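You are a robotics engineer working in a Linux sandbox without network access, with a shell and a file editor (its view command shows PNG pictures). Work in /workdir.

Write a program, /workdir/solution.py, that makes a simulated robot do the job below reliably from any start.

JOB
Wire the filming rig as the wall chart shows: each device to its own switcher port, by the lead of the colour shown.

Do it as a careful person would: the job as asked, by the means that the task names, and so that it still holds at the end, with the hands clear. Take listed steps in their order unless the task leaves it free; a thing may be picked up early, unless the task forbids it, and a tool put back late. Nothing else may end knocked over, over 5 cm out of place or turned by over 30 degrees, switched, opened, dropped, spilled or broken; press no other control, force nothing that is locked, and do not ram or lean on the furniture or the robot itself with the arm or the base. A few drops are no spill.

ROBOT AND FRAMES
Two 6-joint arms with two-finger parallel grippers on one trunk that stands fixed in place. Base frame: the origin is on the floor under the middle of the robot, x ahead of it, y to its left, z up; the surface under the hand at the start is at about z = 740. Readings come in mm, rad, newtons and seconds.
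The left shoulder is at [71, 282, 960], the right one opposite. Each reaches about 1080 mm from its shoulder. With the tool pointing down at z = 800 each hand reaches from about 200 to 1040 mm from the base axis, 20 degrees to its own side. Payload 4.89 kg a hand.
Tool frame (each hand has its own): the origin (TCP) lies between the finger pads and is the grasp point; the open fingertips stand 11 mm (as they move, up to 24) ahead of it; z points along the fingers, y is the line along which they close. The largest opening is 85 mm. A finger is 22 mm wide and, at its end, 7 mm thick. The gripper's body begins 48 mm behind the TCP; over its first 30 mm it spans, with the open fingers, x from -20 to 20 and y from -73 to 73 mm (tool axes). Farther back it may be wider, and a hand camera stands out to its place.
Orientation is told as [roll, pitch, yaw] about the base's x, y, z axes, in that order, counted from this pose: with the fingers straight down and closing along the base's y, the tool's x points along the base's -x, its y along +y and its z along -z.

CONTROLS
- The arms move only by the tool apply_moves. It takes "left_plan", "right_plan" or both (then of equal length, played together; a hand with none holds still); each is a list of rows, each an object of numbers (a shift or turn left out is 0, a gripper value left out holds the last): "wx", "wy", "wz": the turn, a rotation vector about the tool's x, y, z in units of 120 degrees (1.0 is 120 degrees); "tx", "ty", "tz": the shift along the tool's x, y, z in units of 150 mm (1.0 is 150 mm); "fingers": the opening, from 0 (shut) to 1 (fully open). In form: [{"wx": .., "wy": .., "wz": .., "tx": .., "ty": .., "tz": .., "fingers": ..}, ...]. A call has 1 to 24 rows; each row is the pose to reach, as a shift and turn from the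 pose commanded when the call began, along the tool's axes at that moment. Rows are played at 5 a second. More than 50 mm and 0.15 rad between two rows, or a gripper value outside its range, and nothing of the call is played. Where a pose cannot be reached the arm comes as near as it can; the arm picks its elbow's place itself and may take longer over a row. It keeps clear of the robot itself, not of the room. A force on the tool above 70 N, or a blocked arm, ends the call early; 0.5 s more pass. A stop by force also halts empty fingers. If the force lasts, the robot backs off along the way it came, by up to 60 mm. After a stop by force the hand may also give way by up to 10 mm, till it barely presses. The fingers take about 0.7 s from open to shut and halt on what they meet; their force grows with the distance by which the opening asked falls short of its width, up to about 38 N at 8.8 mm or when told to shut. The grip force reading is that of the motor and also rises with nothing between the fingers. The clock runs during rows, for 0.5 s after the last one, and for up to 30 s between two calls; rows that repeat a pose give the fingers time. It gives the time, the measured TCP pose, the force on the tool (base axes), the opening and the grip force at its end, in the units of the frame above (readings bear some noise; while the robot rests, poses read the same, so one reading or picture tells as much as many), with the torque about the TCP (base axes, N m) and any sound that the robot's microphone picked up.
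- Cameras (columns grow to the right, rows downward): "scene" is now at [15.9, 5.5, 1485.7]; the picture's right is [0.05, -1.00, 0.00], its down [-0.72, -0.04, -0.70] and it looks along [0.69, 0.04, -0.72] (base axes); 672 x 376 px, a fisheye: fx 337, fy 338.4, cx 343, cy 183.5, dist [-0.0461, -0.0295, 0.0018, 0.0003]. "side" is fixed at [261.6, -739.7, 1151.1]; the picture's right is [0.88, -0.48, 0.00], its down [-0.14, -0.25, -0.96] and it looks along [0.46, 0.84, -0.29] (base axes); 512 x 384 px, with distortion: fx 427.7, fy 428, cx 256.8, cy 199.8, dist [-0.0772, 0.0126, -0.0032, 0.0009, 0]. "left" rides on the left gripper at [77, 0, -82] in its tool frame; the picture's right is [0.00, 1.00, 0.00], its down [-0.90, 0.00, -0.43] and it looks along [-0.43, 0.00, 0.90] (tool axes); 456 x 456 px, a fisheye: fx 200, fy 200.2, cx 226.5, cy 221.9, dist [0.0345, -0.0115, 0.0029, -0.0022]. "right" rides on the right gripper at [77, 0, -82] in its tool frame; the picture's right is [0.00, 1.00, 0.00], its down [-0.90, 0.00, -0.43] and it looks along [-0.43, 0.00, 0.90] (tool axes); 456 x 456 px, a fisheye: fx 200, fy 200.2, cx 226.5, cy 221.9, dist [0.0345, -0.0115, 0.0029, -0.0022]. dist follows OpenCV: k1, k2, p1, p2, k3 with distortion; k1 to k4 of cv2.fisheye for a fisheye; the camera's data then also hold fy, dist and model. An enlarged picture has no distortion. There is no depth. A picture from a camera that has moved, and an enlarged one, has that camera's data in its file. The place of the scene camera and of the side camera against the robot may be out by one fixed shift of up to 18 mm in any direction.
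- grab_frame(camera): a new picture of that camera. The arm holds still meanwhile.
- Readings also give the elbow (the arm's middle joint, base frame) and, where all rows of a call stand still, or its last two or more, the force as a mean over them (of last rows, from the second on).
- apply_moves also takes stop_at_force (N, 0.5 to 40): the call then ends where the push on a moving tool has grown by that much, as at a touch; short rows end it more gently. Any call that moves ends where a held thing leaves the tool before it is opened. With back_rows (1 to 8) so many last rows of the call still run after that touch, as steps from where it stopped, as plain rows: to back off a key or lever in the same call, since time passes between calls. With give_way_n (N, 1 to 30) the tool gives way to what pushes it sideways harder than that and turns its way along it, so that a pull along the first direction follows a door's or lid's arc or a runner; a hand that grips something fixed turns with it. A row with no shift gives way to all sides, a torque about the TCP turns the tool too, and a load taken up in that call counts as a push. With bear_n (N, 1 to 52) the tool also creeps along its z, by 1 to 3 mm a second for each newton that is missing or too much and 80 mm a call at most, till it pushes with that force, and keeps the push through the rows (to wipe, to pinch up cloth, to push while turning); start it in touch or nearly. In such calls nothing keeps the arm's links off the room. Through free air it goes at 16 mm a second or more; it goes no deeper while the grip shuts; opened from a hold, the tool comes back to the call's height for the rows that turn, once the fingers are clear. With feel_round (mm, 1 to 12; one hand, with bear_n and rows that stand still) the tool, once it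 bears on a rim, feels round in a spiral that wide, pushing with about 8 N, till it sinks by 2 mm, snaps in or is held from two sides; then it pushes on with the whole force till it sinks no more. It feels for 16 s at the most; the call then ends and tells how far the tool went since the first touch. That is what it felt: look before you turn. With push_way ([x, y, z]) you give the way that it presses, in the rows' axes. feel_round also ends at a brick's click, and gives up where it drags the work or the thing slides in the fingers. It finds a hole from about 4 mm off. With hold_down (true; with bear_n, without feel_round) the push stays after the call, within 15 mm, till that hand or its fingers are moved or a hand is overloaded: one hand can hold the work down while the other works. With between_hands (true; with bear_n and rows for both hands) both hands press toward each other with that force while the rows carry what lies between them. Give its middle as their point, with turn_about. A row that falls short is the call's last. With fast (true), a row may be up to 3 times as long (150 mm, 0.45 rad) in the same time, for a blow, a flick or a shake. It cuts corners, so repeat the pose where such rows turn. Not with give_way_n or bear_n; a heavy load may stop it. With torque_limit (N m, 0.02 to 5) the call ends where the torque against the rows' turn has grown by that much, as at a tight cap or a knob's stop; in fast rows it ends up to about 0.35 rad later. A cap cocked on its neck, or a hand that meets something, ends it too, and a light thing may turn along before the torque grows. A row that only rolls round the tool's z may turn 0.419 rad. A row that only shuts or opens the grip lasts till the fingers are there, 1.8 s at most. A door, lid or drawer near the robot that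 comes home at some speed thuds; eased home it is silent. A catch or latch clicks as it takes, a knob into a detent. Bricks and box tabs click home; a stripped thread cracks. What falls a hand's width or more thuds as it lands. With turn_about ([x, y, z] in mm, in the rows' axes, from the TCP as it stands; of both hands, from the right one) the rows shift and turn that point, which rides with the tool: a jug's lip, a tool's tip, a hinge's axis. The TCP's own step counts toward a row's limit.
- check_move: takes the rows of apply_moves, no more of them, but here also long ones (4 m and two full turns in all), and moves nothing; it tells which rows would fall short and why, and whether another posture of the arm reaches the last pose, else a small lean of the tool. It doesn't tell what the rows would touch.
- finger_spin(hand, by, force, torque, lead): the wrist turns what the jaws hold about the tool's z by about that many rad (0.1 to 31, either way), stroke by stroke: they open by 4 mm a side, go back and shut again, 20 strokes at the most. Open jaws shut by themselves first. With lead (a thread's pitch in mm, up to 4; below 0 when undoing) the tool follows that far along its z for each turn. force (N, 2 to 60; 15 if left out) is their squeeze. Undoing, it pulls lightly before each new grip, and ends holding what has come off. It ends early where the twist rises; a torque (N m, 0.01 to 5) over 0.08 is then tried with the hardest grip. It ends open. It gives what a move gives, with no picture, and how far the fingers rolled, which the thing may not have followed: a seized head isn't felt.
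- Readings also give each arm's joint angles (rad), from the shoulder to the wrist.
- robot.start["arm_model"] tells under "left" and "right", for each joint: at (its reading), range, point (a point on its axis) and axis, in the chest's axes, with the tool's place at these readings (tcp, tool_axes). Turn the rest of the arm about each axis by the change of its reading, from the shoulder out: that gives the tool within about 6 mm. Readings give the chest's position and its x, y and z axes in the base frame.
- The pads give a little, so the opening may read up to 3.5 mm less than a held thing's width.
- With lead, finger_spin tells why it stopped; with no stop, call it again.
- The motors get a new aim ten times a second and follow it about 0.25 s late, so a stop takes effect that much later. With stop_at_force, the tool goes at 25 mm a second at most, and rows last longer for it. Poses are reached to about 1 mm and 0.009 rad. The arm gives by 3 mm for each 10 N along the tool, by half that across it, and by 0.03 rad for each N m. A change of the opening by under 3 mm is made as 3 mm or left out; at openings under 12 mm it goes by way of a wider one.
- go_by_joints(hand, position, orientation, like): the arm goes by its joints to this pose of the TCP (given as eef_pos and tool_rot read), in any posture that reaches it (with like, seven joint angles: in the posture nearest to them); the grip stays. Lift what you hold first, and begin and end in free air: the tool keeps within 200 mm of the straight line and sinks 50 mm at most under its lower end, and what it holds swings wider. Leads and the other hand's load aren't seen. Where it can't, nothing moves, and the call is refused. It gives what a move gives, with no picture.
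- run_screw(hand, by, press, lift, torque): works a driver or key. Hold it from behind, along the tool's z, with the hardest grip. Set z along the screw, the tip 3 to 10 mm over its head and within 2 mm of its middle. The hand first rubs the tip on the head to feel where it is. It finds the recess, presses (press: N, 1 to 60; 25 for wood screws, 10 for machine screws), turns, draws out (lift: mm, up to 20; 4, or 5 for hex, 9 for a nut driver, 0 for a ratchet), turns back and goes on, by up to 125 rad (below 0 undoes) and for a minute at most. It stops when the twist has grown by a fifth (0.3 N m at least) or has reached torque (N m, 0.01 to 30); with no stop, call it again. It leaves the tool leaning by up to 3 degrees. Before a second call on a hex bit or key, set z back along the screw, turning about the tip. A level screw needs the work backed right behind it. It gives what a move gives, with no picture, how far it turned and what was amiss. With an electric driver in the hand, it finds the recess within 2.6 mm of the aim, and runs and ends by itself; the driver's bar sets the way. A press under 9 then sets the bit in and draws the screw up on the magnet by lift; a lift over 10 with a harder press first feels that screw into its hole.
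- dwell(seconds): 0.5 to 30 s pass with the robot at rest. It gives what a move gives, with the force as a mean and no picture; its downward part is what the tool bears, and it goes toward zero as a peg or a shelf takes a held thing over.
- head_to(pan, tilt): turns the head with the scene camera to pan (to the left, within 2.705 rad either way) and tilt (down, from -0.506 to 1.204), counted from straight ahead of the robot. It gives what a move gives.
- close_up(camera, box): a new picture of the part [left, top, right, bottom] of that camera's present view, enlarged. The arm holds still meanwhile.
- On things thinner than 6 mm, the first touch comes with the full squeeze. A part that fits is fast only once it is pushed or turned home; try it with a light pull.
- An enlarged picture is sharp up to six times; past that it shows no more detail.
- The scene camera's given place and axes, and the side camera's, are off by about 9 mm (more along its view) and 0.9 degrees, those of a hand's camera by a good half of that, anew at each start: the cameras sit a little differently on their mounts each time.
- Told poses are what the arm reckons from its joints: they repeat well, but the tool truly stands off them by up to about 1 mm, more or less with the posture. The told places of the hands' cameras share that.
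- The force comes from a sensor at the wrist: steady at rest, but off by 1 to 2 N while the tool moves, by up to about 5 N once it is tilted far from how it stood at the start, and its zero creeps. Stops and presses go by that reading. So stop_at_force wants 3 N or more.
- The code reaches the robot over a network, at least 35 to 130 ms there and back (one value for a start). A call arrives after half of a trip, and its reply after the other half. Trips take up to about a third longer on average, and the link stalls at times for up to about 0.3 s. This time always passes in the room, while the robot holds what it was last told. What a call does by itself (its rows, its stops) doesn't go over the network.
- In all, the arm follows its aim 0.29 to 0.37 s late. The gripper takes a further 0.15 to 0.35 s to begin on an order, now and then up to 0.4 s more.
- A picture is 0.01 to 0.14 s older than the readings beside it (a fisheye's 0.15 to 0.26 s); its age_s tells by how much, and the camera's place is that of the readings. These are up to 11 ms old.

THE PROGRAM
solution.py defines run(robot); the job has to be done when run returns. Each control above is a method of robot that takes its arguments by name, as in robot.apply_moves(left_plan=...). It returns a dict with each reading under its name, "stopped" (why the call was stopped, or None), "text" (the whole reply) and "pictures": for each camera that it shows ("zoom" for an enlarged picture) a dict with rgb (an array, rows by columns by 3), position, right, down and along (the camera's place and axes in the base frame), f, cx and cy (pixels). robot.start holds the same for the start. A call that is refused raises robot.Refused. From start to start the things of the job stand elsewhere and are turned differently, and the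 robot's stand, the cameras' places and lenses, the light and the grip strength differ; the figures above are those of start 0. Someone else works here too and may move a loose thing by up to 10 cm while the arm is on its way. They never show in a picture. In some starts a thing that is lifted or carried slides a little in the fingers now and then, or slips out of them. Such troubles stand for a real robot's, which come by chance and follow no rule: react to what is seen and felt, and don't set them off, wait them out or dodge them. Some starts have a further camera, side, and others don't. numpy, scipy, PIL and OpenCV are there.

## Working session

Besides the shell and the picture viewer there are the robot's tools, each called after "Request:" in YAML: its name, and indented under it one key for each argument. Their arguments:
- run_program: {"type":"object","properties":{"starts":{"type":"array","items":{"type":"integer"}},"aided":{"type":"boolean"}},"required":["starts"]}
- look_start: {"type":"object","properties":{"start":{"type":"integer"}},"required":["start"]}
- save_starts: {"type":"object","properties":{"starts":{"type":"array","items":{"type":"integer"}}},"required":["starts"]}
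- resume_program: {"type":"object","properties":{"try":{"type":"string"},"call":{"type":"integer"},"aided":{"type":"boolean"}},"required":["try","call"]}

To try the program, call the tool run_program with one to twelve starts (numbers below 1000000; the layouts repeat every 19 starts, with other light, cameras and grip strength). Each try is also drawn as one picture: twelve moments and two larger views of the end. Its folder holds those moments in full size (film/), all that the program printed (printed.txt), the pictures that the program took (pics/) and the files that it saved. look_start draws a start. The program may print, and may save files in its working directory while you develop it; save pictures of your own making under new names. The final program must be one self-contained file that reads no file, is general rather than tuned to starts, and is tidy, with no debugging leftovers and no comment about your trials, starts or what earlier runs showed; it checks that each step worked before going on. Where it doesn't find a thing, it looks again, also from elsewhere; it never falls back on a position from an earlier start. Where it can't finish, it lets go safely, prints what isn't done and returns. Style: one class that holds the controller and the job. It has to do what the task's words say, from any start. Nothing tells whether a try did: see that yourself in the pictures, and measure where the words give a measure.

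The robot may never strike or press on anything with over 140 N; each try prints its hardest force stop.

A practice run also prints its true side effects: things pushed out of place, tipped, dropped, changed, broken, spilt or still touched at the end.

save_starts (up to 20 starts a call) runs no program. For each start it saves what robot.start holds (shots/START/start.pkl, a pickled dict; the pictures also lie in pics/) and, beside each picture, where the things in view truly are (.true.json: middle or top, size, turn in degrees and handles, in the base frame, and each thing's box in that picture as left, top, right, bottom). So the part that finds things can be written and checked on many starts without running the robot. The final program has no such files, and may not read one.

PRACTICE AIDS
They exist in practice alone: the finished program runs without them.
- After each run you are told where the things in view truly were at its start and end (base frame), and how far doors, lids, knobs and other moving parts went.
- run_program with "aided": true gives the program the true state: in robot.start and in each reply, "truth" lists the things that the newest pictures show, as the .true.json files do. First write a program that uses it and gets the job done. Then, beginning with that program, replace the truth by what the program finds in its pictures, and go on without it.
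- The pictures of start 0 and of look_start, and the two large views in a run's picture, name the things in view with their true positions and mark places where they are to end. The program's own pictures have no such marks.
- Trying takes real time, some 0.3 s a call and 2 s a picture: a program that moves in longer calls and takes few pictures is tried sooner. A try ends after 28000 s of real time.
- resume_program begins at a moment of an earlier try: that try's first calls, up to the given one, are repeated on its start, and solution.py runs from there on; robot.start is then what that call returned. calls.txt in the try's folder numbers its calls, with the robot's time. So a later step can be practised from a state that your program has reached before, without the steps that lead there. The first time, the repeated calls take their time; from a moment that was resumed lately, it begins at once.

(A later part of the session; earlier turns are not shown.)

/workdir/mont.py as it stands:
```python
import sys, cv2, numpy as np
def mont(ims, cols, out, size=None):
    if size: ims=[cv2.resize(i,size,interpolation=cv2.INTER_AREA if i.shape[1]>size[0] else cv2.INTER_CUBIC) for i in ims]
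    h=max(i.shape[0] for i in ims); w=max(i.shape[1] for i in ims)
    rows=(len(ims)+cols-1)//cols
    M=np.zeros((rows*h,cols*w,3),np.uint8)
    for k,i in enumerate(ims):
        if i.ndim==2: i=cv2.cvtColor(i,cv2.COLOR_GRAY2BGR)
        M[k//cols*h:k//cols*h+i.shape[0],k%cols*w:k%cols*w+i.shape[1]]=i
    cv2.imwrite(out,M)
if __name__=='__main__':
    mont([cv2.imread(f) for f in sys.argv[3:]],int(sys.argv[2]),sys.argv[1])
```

Request:
run_program:
  starts: [1,7,9,13,15,2]

```text
start 1: the program ran to its end; ended at 76 s after 66 calls; force stops 0; side effects: none; picture: runs/010_start1/film.png
truly, at the start (base frame, mm): red lead middle [695.0, 9.0, 744.0]; red plug middle [729.0, 266.0, 746.0], turned -11.0 degrees; red plug middle [658.0, -246.0, 746.0], turned -176.0 degrees; blue lead middle [786.0, -14.0, 743.0]; blue plug middle [752.0, 211.0, 746.0], turned 8.0 degrees; blue plug middle [824.0, -238.0, 748.0], turned -168.0 degrees; green lead middle [594.0, 36.0, 743.0]; green plug middle [585.0, 266.0, 746.0], turned 2.0 degrees; green plug middle [603.0, -193.0, 746.0], turned -178.0 degrees; white lead middle [820.0, -86.0, 743.0]; white plug middle [823.0, 177.0, 746.0], turned -1.0 degrees; white plug middle [817.0, -348.0, 746.0], turned 179.0 degrees; yellow lead middle [672.0, -137.0, 743.0]; yellow plug middle [648.0, 125.0, 746.0], turned 5.0 degrees; yellow plug middle [697.0, -398.0, 746.0], turned -175.0 degrees
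truly, at the end (base frame, mm): red lead middle [695.0, 9.0, 744.0]; red plug middle [729.0, 266.0, 746.0], turned -11.0 degrees; red plug middle [658.0, -246.0, 746.0], turned -176.0 degrees; blue lead middle [786.0, -14.0, 743.0]; blue plug middle [752.0, 211.0, 746.0], turned 8.0 degrees; blue plug middle [824.0, -238.0, 748.0], turned -169.0 degrees; green lead middle [594.0, 36.0, 743.0]; green plug middle [585.0, 266.0, 746.0], turned 2.0 degrees; green plug middle [603.0, -193.0, 746.0], turned -178.0 degrees; white lead middle [819.0, -86.0, 743.0]; white plug middle [815.0, 176.0, 746.0], turned 4.0 degrees; white plug middle [817.0, -348.0, 746.0], turned 179.0 degrees; yellow lead middle [672.0, -137.0, 743.0]; yellow plug middle [648.0, 125.0, 746.0], turned 5.0 degrees; yellow plug middle [697.0, -398.0, 746.0], turned -175.0 degrees; socket set leaflet middle [910.0, 146.0, 483.0], turned -180.0 degrees
[40 33s] calib left 8 [ 2.754  0.407 -2.223 -0.001 -0.013 -0.001] [  0.717 179.112  31.548]
[40 33s] calib left 8 [ 2.711  0.407 -2.238 -0.001 -0.013 -0.001] [  0.717 179.109  31.538]
[40 33s] calib left 8 [ 2.711  0.407 -2.239 -0.001 -0.013 -0.001] [  0.717 179.109  31.537]
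[40 33s] calib right 8 [-0.449  1.221  8.771  0.005 -0.001 -0.003] [   3.526 -270.608   32.531]
[40 33s] calib right 8 [-0.454  1.235  8.797  0.005 -0.001 -0.004] [   3.554 -270.6     32.532]
[40 33s] calib right 8 [-0.454  1.236  8.798  0.005 -0.001 -0.004] [   3.554 -270.599   32.532]
[40 33s] RIG [853.888 -21.234 740.   ] 0.002
[50 42s] red 2 [(array([-123.,  285.]), 78), (array([-199., -226.]), -86)]
[50 42s] blue 2 [(array([-101.,  230.]), 98), (array([ -32., -220.]), -79)]
[50 42s] green 2 [(array([-267.,  285.]), 91), (array([-253., -170.]), -88)]
[50 42s] white 3 [(array([-29., 196.]), 86), (array([ -41., -330.]), -91)]
[50 42s] yellow 2 [(array([-205.,  145.]), 95), (array([-162., -379.]), -85)]
[52 47s] near white Plug(place=array([-30.825, 197.066,   6.   ]), heading=np.float64(1.5086321903404807))
[54 53s] [ 0.087 -0.367 -0.379 -0.002  0.    -0.004] [-0.301 -0.399  4.8  ]
[55 55s] [-11.612  -0.039  -0.579  -0.002  -0.002  -0.004] [ 0.599 -0.601  4.5  ]
[56 56s] [-24.112  -0.109  -2.279  -0.002   0.     -0.004] [ 0.999 -0.602  0.2  ]
[59 61s] after Plug(place=array([-35.405, 197.572,   6.   ]), heading=np.float64(1.5576791052381669))
[61 67s] [ 0.77   0.037 -0.479 -0.002  0.001  0.003] [-1.902 -0.695  9.8  ]
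[62 69s] [-11.231  -0.235  -0.379  -0.002  -0.005   0.003] [ 0.999 -0.302  9.8  ]
[63 70s] [-22.831  -0.107  -3.379  -0.002  -0.005   0.003] [ 2.098 -1.005  4.2  ]
[66 75s] after Plug(place=array([-39.869, 198.266,   6.   ]), heading=np.float64(1.6049328878305333))

start 7: the program ran to its end; ended at 70 s after 66 calls; force stops 0; side effects: none; picture: runs/010_start7/film.png
truly, at the start (base frame, mm): red lead middle [615.0, 19.0, 743.0]; red plug middle [634.0, 279.0, 746.0], turned -9.0 degrees; red plug middle [584.0, -240.0, 746.0], turned 174.0 degrees; blue lead middle [665.0, 223.0, 743.0]; blue plug middle [637.0, 446.0, 746.0], turned 9.0 degrees; blue plug middle [670.0, -3.0, 746.0], turned -176.0 degrees; green lead middle [453.0, 7.0, 744.0]; green plug middle [436.0, 236.0, 746.0], turned 6.0 degrees; green plug middle [482.0, -220.0, 746.0], turned -173.0 degrees; white lead middle [621.0, 121.0, 744.0]; white plug middle [680.0, 376.0, 746.0], turned -9.0 degrees; white plug middle [570.0, -135.0, 746.0], turned 169.0 degrees; yellow lead middle [465.0, 20.0, 743.0]; yellow plug middle [489.0, 280.0, 746.0], turned -6.0 degrees; yellow plug middle [446.0, -240.0, 746.0], turned -176.0 degrees
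truly, at the end (base frame, mm): red lead middle [615.0, 19.0, 743.0]; red plug middle [634.0, 279.0, 746.0], turned -9.0 degrees; red plug middle [584.0, -240.0, 746.0], turned 174.0 degrees; blue lead middle [665.0, 223.0, 743.0]; blue plug middle [637.0, 446.0, 746.0], turned 9.0 degrees; blue plug middle [670.0, -3.0, 746.0], turned -176.0 degrees; green lead middle [453.0, 7.0, 744.0]; green plug middle [436.0, 236.0, 746.0], turned 6.0 degrees; green plug middle [482.0, -220.0, 746.0], turned -173.0 degrees; white lead middle [619.0, 122.0, 744.0]; white plug middle [672.0, 378.0, 746.0], turned -9.0 degrees; white plug middle [570.0, -135.0, 746.0], turned 168.0 degrees; yellow lead middle [465.0, 20.0, 743.0]; yellow plug middle [489.0, 280.0, 746.0], turned -6.0 degrees; yellow plug middle [446.0, -240.0, 746.0], turned -176.0 degrees; socket set leaflet middle [760.0, 296.0, 483.0], turned -180.0 degrees
[40 30s] calib left 8 [ 1.164  9.537  5.933 -0.003 -0.002 -0.013] [ 14.423 181.695  31.837]
[40 30s] calib left 8 [ 0.853  9.223  5.885 -0.003 -0.001 -0.012] [ 14.139 181.715  31.726]
[40 30s] calib left 8 [ 0.851  9.219  5.89  -0.003 -0.001 -0.012] [ 14.137 181.714  31.723]
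[40 30s] calib right 8 [ 0.478 -0.563  0.723 -0.002 -0.003  0.001] [  18.952 -268.47    31.189]
[40 30s] calib right 8 [ 0.489 -0.56   0.711 -0.002 -0.003  0.001] [  18.955 -268.473   31.19 ]
[40 30s] calib right 8 [ 0.489 -0.561  0.711 -0.002 -0.003  0.001] [  18.955 -268.473   31.19 ]
[40 30s] RIG [704.187 125.523 740.   ] -0.002
[50 38s] red 2 [(array([-70., 150.]), 81), (array([-118., -371.]), -96)]
[50 38s] blue 2 [(array([-68., 314.]), 98), (array([ -33., -132.]), -86)]
[50 38s] green 2 [(array([-267.,  105.]), 96), (array([-221., -348.]), -84)]
[50 38s] white 1 [(array([-24., 246.]), 80), (array([-132., -264.]), -101)]
[50 38s] yellow 3 [(array([-214.,  150.]), 84), (array([-256., -369.]), -87)]
[52 43s] near white Plug(place=array([-23.946, 249.425,   6.   ]), heading=np.float64(1.3999994795160928))
[54 48s] [ 0.073  0.205  0.021 -0.005  0.     0.001] [-1.3   -0.003  3.3  ]
[55 50s] [-11.928   0.478  -0.279  -0.005  -0.     -0.001] [-0.803  1.298  4.4  ]
[56 51s] [-24.426  -0.151  -2.279  -0.005   0.      0.001] [-0.201  0.4   -0.1  ]
[59 56s] after Plug(place=array([-28.173, 250.981,   6.   ]), heading=np.float64(1.394051631011095))
[61 62s] [ 0.096  0.341 -0.279 -0.003 -0.004 -0.003] [-0.8   -0.002 10.4  ]
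[62 63s] [-11.005   0.515   0.421   0.     -0.009   0.006] [ 0.593  3.201 10.4  ]
[63 65s] [-23.804  -0.014  -2.879  -0.002  -0.005   0.006] [-0.099 -0.4    3.8  ]
[66 70s] after Plug(place=array([-32.735, 252.053,   6.   ]), heading=np.float64(1.407923630072335))

start 9: the program crashed; ended at 38 s after 50 calls; force stops 0; side effects: none; picture: runs/010_start9/film.png
truly, at the start (base frame, mm): red lead middle [699.0, 12.0, 748.0]; red plug middle [630.0, 259.0, 746.0], turned 21.0 degrees; red plug middle [716.0, -247.0, 746.0], turned -174.0 degrees; blue lead middle [709.0, 203.0, 743.0]; blue plug middle [698.0, 430.0, 746.0], turned 3.0 degrees; blue plug middle [720.0, -24.0, 746.0], turned -177.0 degrees; green lead middle [580.0, 161.0, 743.0]; green plug middle [598.0, 391.0, 746.0], turned -5.0 degrees; green plug middle [561.0, -68.0, 746.0], turned 175.0 degrees; white lead middle [611.0, -7.0, 743.0]; white plug middle [611.0, 256.0, 746.0], turned 2.0 degrees; white plug middle [609.0, -269.0, 746.0], turned 180.0 degrees; yellow lead middle [667.0, 100.0, 743.0]; yellow plug middle [655.0, 362.0, 746.0], turned 5.0 degrees; yellow plug middle [674.0, -162.0, 746.0], turned -178.0 degrees
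truly, at the end (base frame, mm): red lead middle [699.0, 12.0, 748.0]; red plug middle [630.0, 259.0, 746.0], turned 21.0 degrees; red plug middle [716.0, -247.0, 746.0], turned -174.0 degrees; blue lead middle [709.0, 203.0, 743.0]; blue plug middle [698.0, 430.0, 746.0], turned 3.0 degrees; blue plug middle [720.0, -24.0, 746.0], turned -177.0 degrees; green lead middle [580.0, 161.0, 743.0]; green plug middle [598.0, 391.0, 746.0], turned -5.0 degrees; green plug middle [561.0, -68.0, 746.0], turned 175.0 degrees; white lead middle [611.0, -7.0, 743.0]; white plug middle [611.0, 256.0, 746.0], turned 2.0 degrees; white plug middle [609.0, -269.0, 746.0], turned 180.0 degrees; yellow lead middle [667.0, 100.0, 743.0]; yellow plug middle [655.0, 362.0, 746.0], turned 5.0 degrees; yellow plug middle [674.0, -162.0, 746.0], turned -178.0 degrees
[40 29s] calib left 8 [ 0.688  1.672  3.667 -0.005 -0.018  0.009] [  7.505 177.852  32.481]
[40 29s] calib left 8 [ 0.682  1.673  3.655 -0.005 -0.018  0.009] [  7.51  177.844  32.477]
[40 29s] calib left 8 [ 0.679  1.673  3.654 -0.005 -0.018  0.009] [  7.511 177.844  32.476]
[40 29s] calib right 8 [ 1.408 -1.442 -4.442  0.001  0.001  0.002] [  -3.056 -271.731   32.141]
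[40 29s] calib right 8 [ 1.42  -1.436 -4.436  0.001  0.001  0.002] [  -3.055 -271.733   32.148]
[40 29s] calib right 8 [ 1.42  -1.436 -4.436  0.001  0.001  0.002] [  -3.055 -271.733   32.149]
[40 29s] RIG [755.074 129.671 740.   ] -0.001
[50 37s] red 2 [(array([-126.,  126.]), 111), (array([ -39., -383.]), -84)]
[50 37s] blue 2 [(array([-57., 296.]), 92)]
[50 37s] green 2 [(array([-157.,  255.]), 85), (array([-195., -200.]), -95)]
[50 37s] white 2 [(array([-145.,  128.]), 91), (array([-147., -405.]), -90)]
[50 37s] yellow 3 [(array([-101.,  229.]), 94), (array([ -81., -296.]), -88)]
Traceback (most recent call last):
  File "solution.py", line 773, in run
    c=todo[-1]; g.park(c,P[c][0],-55-56*rank.index(c))
      ~~~~^^^^
IndexError: list index out of range

start 13: the program ran to its end; ended at 109 s after 98 calls; force stops 0; side effects: none; picture: runs/010_start13/film.png
truly, at the start (base frame, mm): red lead middle [562.0, 73.0, 743.0]; red plug middle [550.0, 335.0, 746.0], turned 2.0 degrees; red plug middle [573.0, -190.0, 746.0], turned -177.0 degrees; blue lead middle [695.0, 31.0, 743.0]; blue plug middle [680.0, 258.0, 746.0], turned 4.0 degrees; blue plug middle [709.0, -196.0, 746.0], turned -176.0 degrees; green lead middle [501.0, -80.0, 743.0]; green plug middle [503.0, 150.0, 746.0], turned -1.0 degrees; green plug middle [499.0, -310.0, 746.0], turned 179.0 degrees; white lead middle [618.0, -14.0, 743.0]; white plug middle [617.0, 249.0, 746.0], turned 0.0 degrees; white plug middle [620.0, -276.0, 746.0], turned -180.0 degrees; yellow lead middle [545.0, -112.0, 743.0]; yellow plug middle [556.0, 151.0, 748.0], turned -4.0 degrees; yellow plug middle [534.0, -374.0, 746.0], turned 178.0 degrees
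truly, at the end (base frame, mm): red lead middle [586.0, 238.0, 744.0]; red plug middle [557.0, 495.0, 746.0], turned 31.0 degrees; red plug middle [578.0, -25.0, 746.0], turned 175.0 degrees; blue lead middle [695.0, 31.0, 743.0]; blue plug middle [680.0, 258.0, 746.0], turned 4.0 degrees; blue plug middle [709.0, -196.0, 746.0], turned -176.0 degrees; green lead middle [573.0, -35.0, 749.0]; green plug middle [503.0, 171.0, 746.0], turned -4.0 degrees; green plug middle [742.0, -152.0, 772.0], turned -90.0 degrees; white lead middle [618.0, -14.0, 743.0]; white plug middle [617.0, 249.0, 746.0], turned 0.0 degrees; white plug middle [620.0, -276.0, 746.0], turned -180.0 degrees; yellow lead middle [578.0, 714.0, 744.0]; yellow plug middle [575.0, 976.0, 746.0], turned 0.0 degrees; yellow plug middle [557.0, 454.0, 748.0], turned 160.0 degrees; torque multiplier leaflet middle [810.0, -228.0, 483.0], turned -180.0 degrees
[40 31s] calib left 8 [-3.384 -5.543 -0.821  0.008  0.01   0.004] [ -8.138 178.854  31.243]
[40 31s] calib left 8 [-3.255 -5.288 -0.73   0.008  0.009  0.003] [ -7.905 178.821  31.329]
[40 31s] calib left 8 [-3.252 -5.291 -0.735  0.008  0.009  0.003] [ -7.905 178.821  31.326]
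[40 31s] calib right 8 [-4.145  1.175  9.488 -0.005 -0.006  0.   ] [  -9.692 -270.688   33.314]
[40 31s] calib right 8 [-4.159  1.15   9.508 -0.005 -0.006  0.   ] [  -9.717 -270.688   33.308]
[40 31s] calib right 8 [-4.158  1.15   9.508 -0.005 -0.006  0.   ] [  -9.717 -270.688   33.308]
[40 31s] RIG [752.569  28.374 740.   ] 0.011
[50 39s] red 2 [(array([-203.,  313.]), 92), (array([-184., -216.]), -88)]
[50 39s] blue 2 [(array([-73., 233.]), 92), (array([ -48., -223.]), -87)]
[50 39s] green 1 [(array([-252.,  124.]), 89), (array([-260., -333.]), -91)]
[50 39s] white 2 [(array([-136.,  226.]), 88), (array([-139., -302.]), -90)]
[50 39s] yellow 1 [(array([-199.,  127.]), 86), (array([-225., -399.]), -93)]
[54 48s]   take yellow left [-195.882  124.438    6.   ] 85.671 1 4 False short -1.223 [ 0.498 -0.205  0.3  ]
[55 49s]   grip 21.3 [-0.74 -0.   22.2 ] [-1.     0.    22.323] 0.0 [0.501 0.094 2.3  ]
[82 84s]   take green right [-257.381 -334.474    6.   ] -91.243 1.0 5 True short 2.294 [-1.914 -1.279  7.7  ]
[84 87s]   grip 12.0 [-5.519  0.    19.806] [-6.003  0.    20.164] 0.294 [-0.3    0.003  0.8  ]
[87 92s]   aim [-0.     0.045  0.676] [-0.534  0.013  0.5    0.002 -0.007 -0.002]
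[89 94s]   aim [-0.     0.005  0.793] [-0.036 -0.225  0.     0.002  0.002 -0.003]
[92 98s] AIMED green right [ 0.371  0.388  0.1    0.002  0.    -0.004]
[94 106s]   > apply_moves stopped in row 2 (right hand): it sank and bears again, or is held from two sides; the commanded pose is now t snap
[94 106s] nt angles: [0.202, 0.778, 0.0, 1.422, 2.236, 1.607, 0.199]
right_elbow: [350.9, -352.9, 1263.1]
right joints allow a turn about the tool's z of: [2.793, -3.142]
the right tool went since the first touch: [13.5, 0.7, 1.0]
chest position: [-0.2, -0.1, 959.9]
chest axes: [[1.0, 0.0001, 0.0003], [-0.0001, 1.0, 0.0], [-0.0003, 0.0, 1.0]]
head pan, tilt: [0.0, 0.55]
heard: snap
stopped in row 2 (right hand): it sank and bears again, or is held from two sides; the commanded pose is now the measured one
[94 106s] [21.775  0.62   1.2   -0.03   0.168 -0.006] [-5.105 -0.444  2.5  ]

start 15: the program ran to its end; ended at 113 s after 98 calls; force stops 0; side effects: none; picture: runs/010_start15/film.png
truly, at the start (base frame, mm): red lead middle [590.0, 85.0, 743.0]; red plug middle [582.0, 348.0, 746.0], turned 2.0 degrees; red plug middle [598.0, -178.0, 746.0], turned -178.0 degrees; blue lead middle [665.0, 54.0, 743.0]; blue plug middle [659.0, 281.0, 748.0], turned 1.0 degrees; blue plug middle [673.0, -173.0, 746.0], turned -178.0 degrees; green lead middle [513.0, 71.0, 743.0]; green plug middle [515.0, 301.0, 746.0], turned 0.0 degrees; green plug middle [511.0, -159.0, 746.0], turned 180.0 degrees; white lead middle [676.0, 112.0, 743.0]; white plug middle [628.0, 370.0, 746.0], turned 11.0 degrees; white plug middle [723.0, -147.0, 746.0], turned -170.0 degrees; yellow lead middle [556.0, -20.0, 743.0]; yellow plug middle [549.0, 242.0, 746.0],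 turned 2.0 degrees; yellow plug middle [563.0, -283.0, 746.0], turned -178.0 degrees
truly, at the end (base frame, mm): red lead middle [590.0, 85.0, 743.0]; red plug middle [582.0, 348.0, 746.0], turned 2.0 degrees; red plug middle [598.0, -178.0, 746.0], turned -179.0 degrees; blue lead middle [702.0, 797.0, 744.0]; blue plug middle [711.0, 1025.0, 746.0], turned -2.0 degrees; blue plug middle [670.0, 574.0, 748.0], turned 159.0 degrees; green lead middle [513.0, 71.0, 743.0]; green plug middle [515.0, 301.0, 746.0], turned 0.0 degrees; green plug middle [511.0, -159.0, 746.0], turned 180.0 degrees; white lead middle [704.0, 365.0, 743.0]; white plug middle [668.0, 620.0, 746.0], turned 30.0 degrees; white plug middle [705.0, 102.0, 746.0], turned 179.0 degrees; yellow lead middle [594.0, -125.0, 749.0]; yellow plug middle [549.0, 127.0, 746.0], turned 2.0 degrees; yellow plug middle [737.0, -303.0, 773.0], turned -90.0 degrees; torque multiplier leaflet middle [810.0, -178.0, 483.0], turned -180.0 degrees
[40 29s] calib left 8 [-0.378 -1.649  3.883 -0.004  0.001  0.001] [ -3.001 180.799  32.893]
[40 29s] calib left 8 [-0.316 -1.635  3.903 -0.004  0.001  0.001] [ -3.    180.796  32.911]
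[40 29s] calib left 8 [-0.314 -1.635  3.903 -0.004  0.001  0.001] [ -3.    180.796  32.91 ]
[40 29s] calib right 8 [ 0.291 -2.857  6.164 -0.003  0.006  0.001] [  -8.702 -269.788   30.922]
[40 29s] calib right 8 [ 0.253 -2.865  6.167 -0.003  0.006  0.001] [  -8.699 -269.782   30.909]
[40 29s] calib right 8 [ 0.252 -2.865  6.168 -0.003  0.006  0.001] [  -8.699 -269.782   30.908]
[40 29s] RIG [755.977  77.334 740.   ] -0.009
[50 37s] red 1 [(array([-173.,  267.]), 92), (array([-153., -257.]), -88)]
[50 37s] blue 1 [(array([-96., 202.]), 91), (array([ -78., -252.]), -87)]
[50 37s] green 1 [(array([-240.,  217.]), 90), (array([-239., -237.]), -90)]
[50 37s] white 2 [(array([-127.,  289.]), 99), (array([ -28., -225.]), -78)]
[50 37s] yellow 1 [(array([-206.,  161.]), 92), (array([-186., -362.]), -88)]
[54 45s]   take blue left [-98.088 206.879   6.   ] 90.44 1 4 False short -0.523 [ 0.001 -0.1    0.1  ]
[55 47s]   grip 21.6 [-1.041 -0.    21.9  ] [-1.     0.    22.323] 0.0 [-0.099 -0.101  0.5  ]
[82 81s]   take yellow right [-189.893 -359.302    6.   ] -87.52 1.0 5 True short 2.112 [-0.192 -0.902  7.2  ]
[84 83s]   grip 20.0 [-5.849 -0.    19.588] [-5.966  0.    19.992] 0.112 [-0.501  0.096  2.4  ]
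[87 89s]   aim [-0.    -0.296 -0.155] [-0.085  0.492 -0.2    0.004 -0.003 -0.003]
[92 94s] AIMED yellow right [-0.377 -0.053 -0.2   -0.002  0.001  0.002]
[94 110s]   > apply_moves stopped in row 2 (right hand): it sank and bears again, or is held from two sides; the commanded pose is now t 
[94 110s] 
right_joint angles: [-0.03, 0.675, 0.0, 1.621, 2.34, 1.559, -0.033]
right_elbow: [325.8, -420.9, 1291.9]
right joints allow a turn about the tool's z of: [2.967, -2.967]
the right tool went since the first touch: [9.1, -1.5, 2.3]
chest position: [-0.0, 0.0, 960.0]
chest axes: [[1.0, 0.0001, 0.0002], [-0.0001, 1.0, 0.0], [-0.0002, 0.0, 1.0]]
head pan, tilt: [-0.002, 0.55]
stopped in row 2 (right hand): it sank and bears again, or is held from two sides; the commanded pose is now the measured one
[94 110s] [10.025 -0.239  2.8    0.01   0.164  0.014] [-5.104  0.457  1.5  ]

start 2: the program ran to its end; ended at 73 s after 66 calls; force stops 0; side effects: none; picture: runs/010_start2/film.png
truly, at the start (base frame, mm): red lead middle [672.0, 115.0, 744.0]; red plug middle [637.0, 375.0, 746.0], turned 6.0 degrees; red plug middle [697.0, -146.0, 746.0], turned 178.0 degrees; blue lead middle [774.0, 99.0, 743.0]; blue plug middle [808.0, 324.0, 746.0], turned -8.0 degrees; blue plug middle [740.0, -126.0, 746.0], turned 171.0 degrees; green lead middle [656.0, 135.0, 743.0]; green plug middle [717.0, 355.0, 746.0], turned -10.0 degrees; green plug middle [596.0, -85.0, 746.0], turned 166.0 degrees; white lead middle [750.0, -18.0, 743.0]; white plug middle [723.0, 243.0, 746.0], turned 6.0 degrees; white plug middle [774.0, -280.0, 746.0], turned -175.0 degrees; yellow lead middle [674.0, -31.0, 744.0]; yellow plug middle [615.0, 213.0, 746.0], turned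 36.0 degrees; yellow plug middle [696.0, -289.0, 746.0], turned -173.0 degrees
truly, at the end (base frame, mm): red lead middle [672.0, 115.0, 744.0]; red plug middle [637.0, 375.0, 746.0], turned 6.0 degrees; red plug middle [697.0, -146.0, 746.0], turned 178.0 degrees; blue lead middle [773.0, 99.0, 743.0]; blue plug middle [797.0, 325.0, 746.0], turned -3.0 degrees; blue plug middle [740.0, -126.0, 747.0], turned 171.0 degrees; green lead middle [656.0, 135.0, 743.0]; green plug middle [717.0, 355.0, 746.0], turned -10.0 degrees; green plug middle [596.0, -85.0, 746.0], turned 166.0 degrees; white lead middle [750.0, -18.0, 743.0]; white plug middle [723.0, 243.0, 746.0], turned 6.0 degrees; white plug middle [774.0, -280.0, 746.0], turned -175.0 degrees; yellow lead middle [674.0, -31.0, 744.0]; yellow plug middle [615.0, 213.0, 746.0], turned 36.0 degrees; yellow plug middle [696.0, -289.0, 746.0], turned -173.0 degrees; socket set leaflet middle [910.0, 246.0, 483.0], turned -180.0 degrees
[40 32s] calib left 8 [-3.789 -0.828 -6.915  0.001 -0.008 -0.005] [ -4.636 173.737  32.316]
[40 32s] calib left 8 [-3.792 -0.824 -6.911  0.001 -0.008 -0.005] [ -4.634 173.737  32.319]
[40 32s] calib left 8 [-3.792 -0.824 -6.911  0.001 -0.008 -0.005] [ -4.634 173.736  32.319]
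[40 32s] calib right 8 [-0.38  -0.074 11.25   0.008  0.011  0.007] [   1.374 -275.607   32.011]
[40 32s] calib right 8 [ 0.949  0.08  11.436  0.008  0.005  0.013] [   1.553 -275.883   32.034]
[40 32s] calib right 8 [ 0.952  0.076 11.434  0.008  0.005  0.013] [   1.552 -275.885   32.029]
[40 32s] RIG [853.88   84.176 740.   ] -0.002
[50 41s] red 3 [(array([-217.,  295.]), 95), (array([-158., -229.]), -92)]
[50 41s] blue 2 [(array([-46., 242.]), 80), (array([-115., -209.]), -99)]
[50 41s] green 3 [(array([-138.,  272.]), 80), (array([-258., -165.]), -105)]
[50 41s] white 3 [(array([-131.,  167.]), 94), (array([ -81., -361.]), -85)]
[50 41s] yellow 3 [(array([-240.,  131.]), 125), (array([-159., -371.]), -83)]
[52 46s] near blue Plug(place=array([-46.834, 239.036,   6.   ]), heading=np.float64(1.4187088787016364))
[54 52s] [-0.23  -0.08   0.021 -0.003  0.002  0.002] [-0.7   -0.101  4.4  ]
[55 53s] [-11.531   0.603  -0.079  -0.002  -0.004   0.002] [1.1   0.302 3.4  ]
[56 55s] [-24.03   -0.216  -1.879  -0.003  -0.002   0.002] [ 0.8   -0.099  0.2  ]
[59 60s] after Plug(place=array([-52.385, 240.117,   6.   ]), heading=np.float64(1.4752831650087916))
[61 66s] [-0.182  0.531 -0.079  0.002 -0.004  0.004] [-2.201  0.397 10.   ]
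[62 67s] [-10.181   0.316   0.021   0.002  -0.009   0.007] [2.4   0.304 9.8  ]
[63 68s] [-22.882   0.596  -2.079   0.002  -0.007   0.007] [2.1   0.103 4.2  ]
[66 73s] after Plug(place=array([-57.253, 240.916,   6.   ]), heading=np.float64(1.5065895708974395))
```

```bash
cd /workdir && ls runs/010_start15/keep | tr '\n' ' '; python - <<'EOF'
import cv2,glob
from mont import mont
a=cv2.imread('runs/010_start9/keep/050_map.png'); 
fs=sorted(glob.glob('runs/010_start15/keep/*_map.png'))
b=[cv2.imread(f) for f in fs]; print([x.shape for x in b])
mont([a,b[2],b[3]],1,'v/m.png')
EOF
```

```text
050_map.png 050_raw.png 050_survey.pkl 052_map.png 052_raw.png 052_survey.pkl 068_map.png 068_raw.png 068_survey.pkl 077_map.png 077_raw.png 077_survey.pkl 080_map.png 080_raw.png 080_survey.pkl 087_aim.pkl 089_aim.pkl [(380, 1100, 3), (250, 250, 3), (455, 825, 3), (380, 1100, 3), (250, 250, 3)]
```

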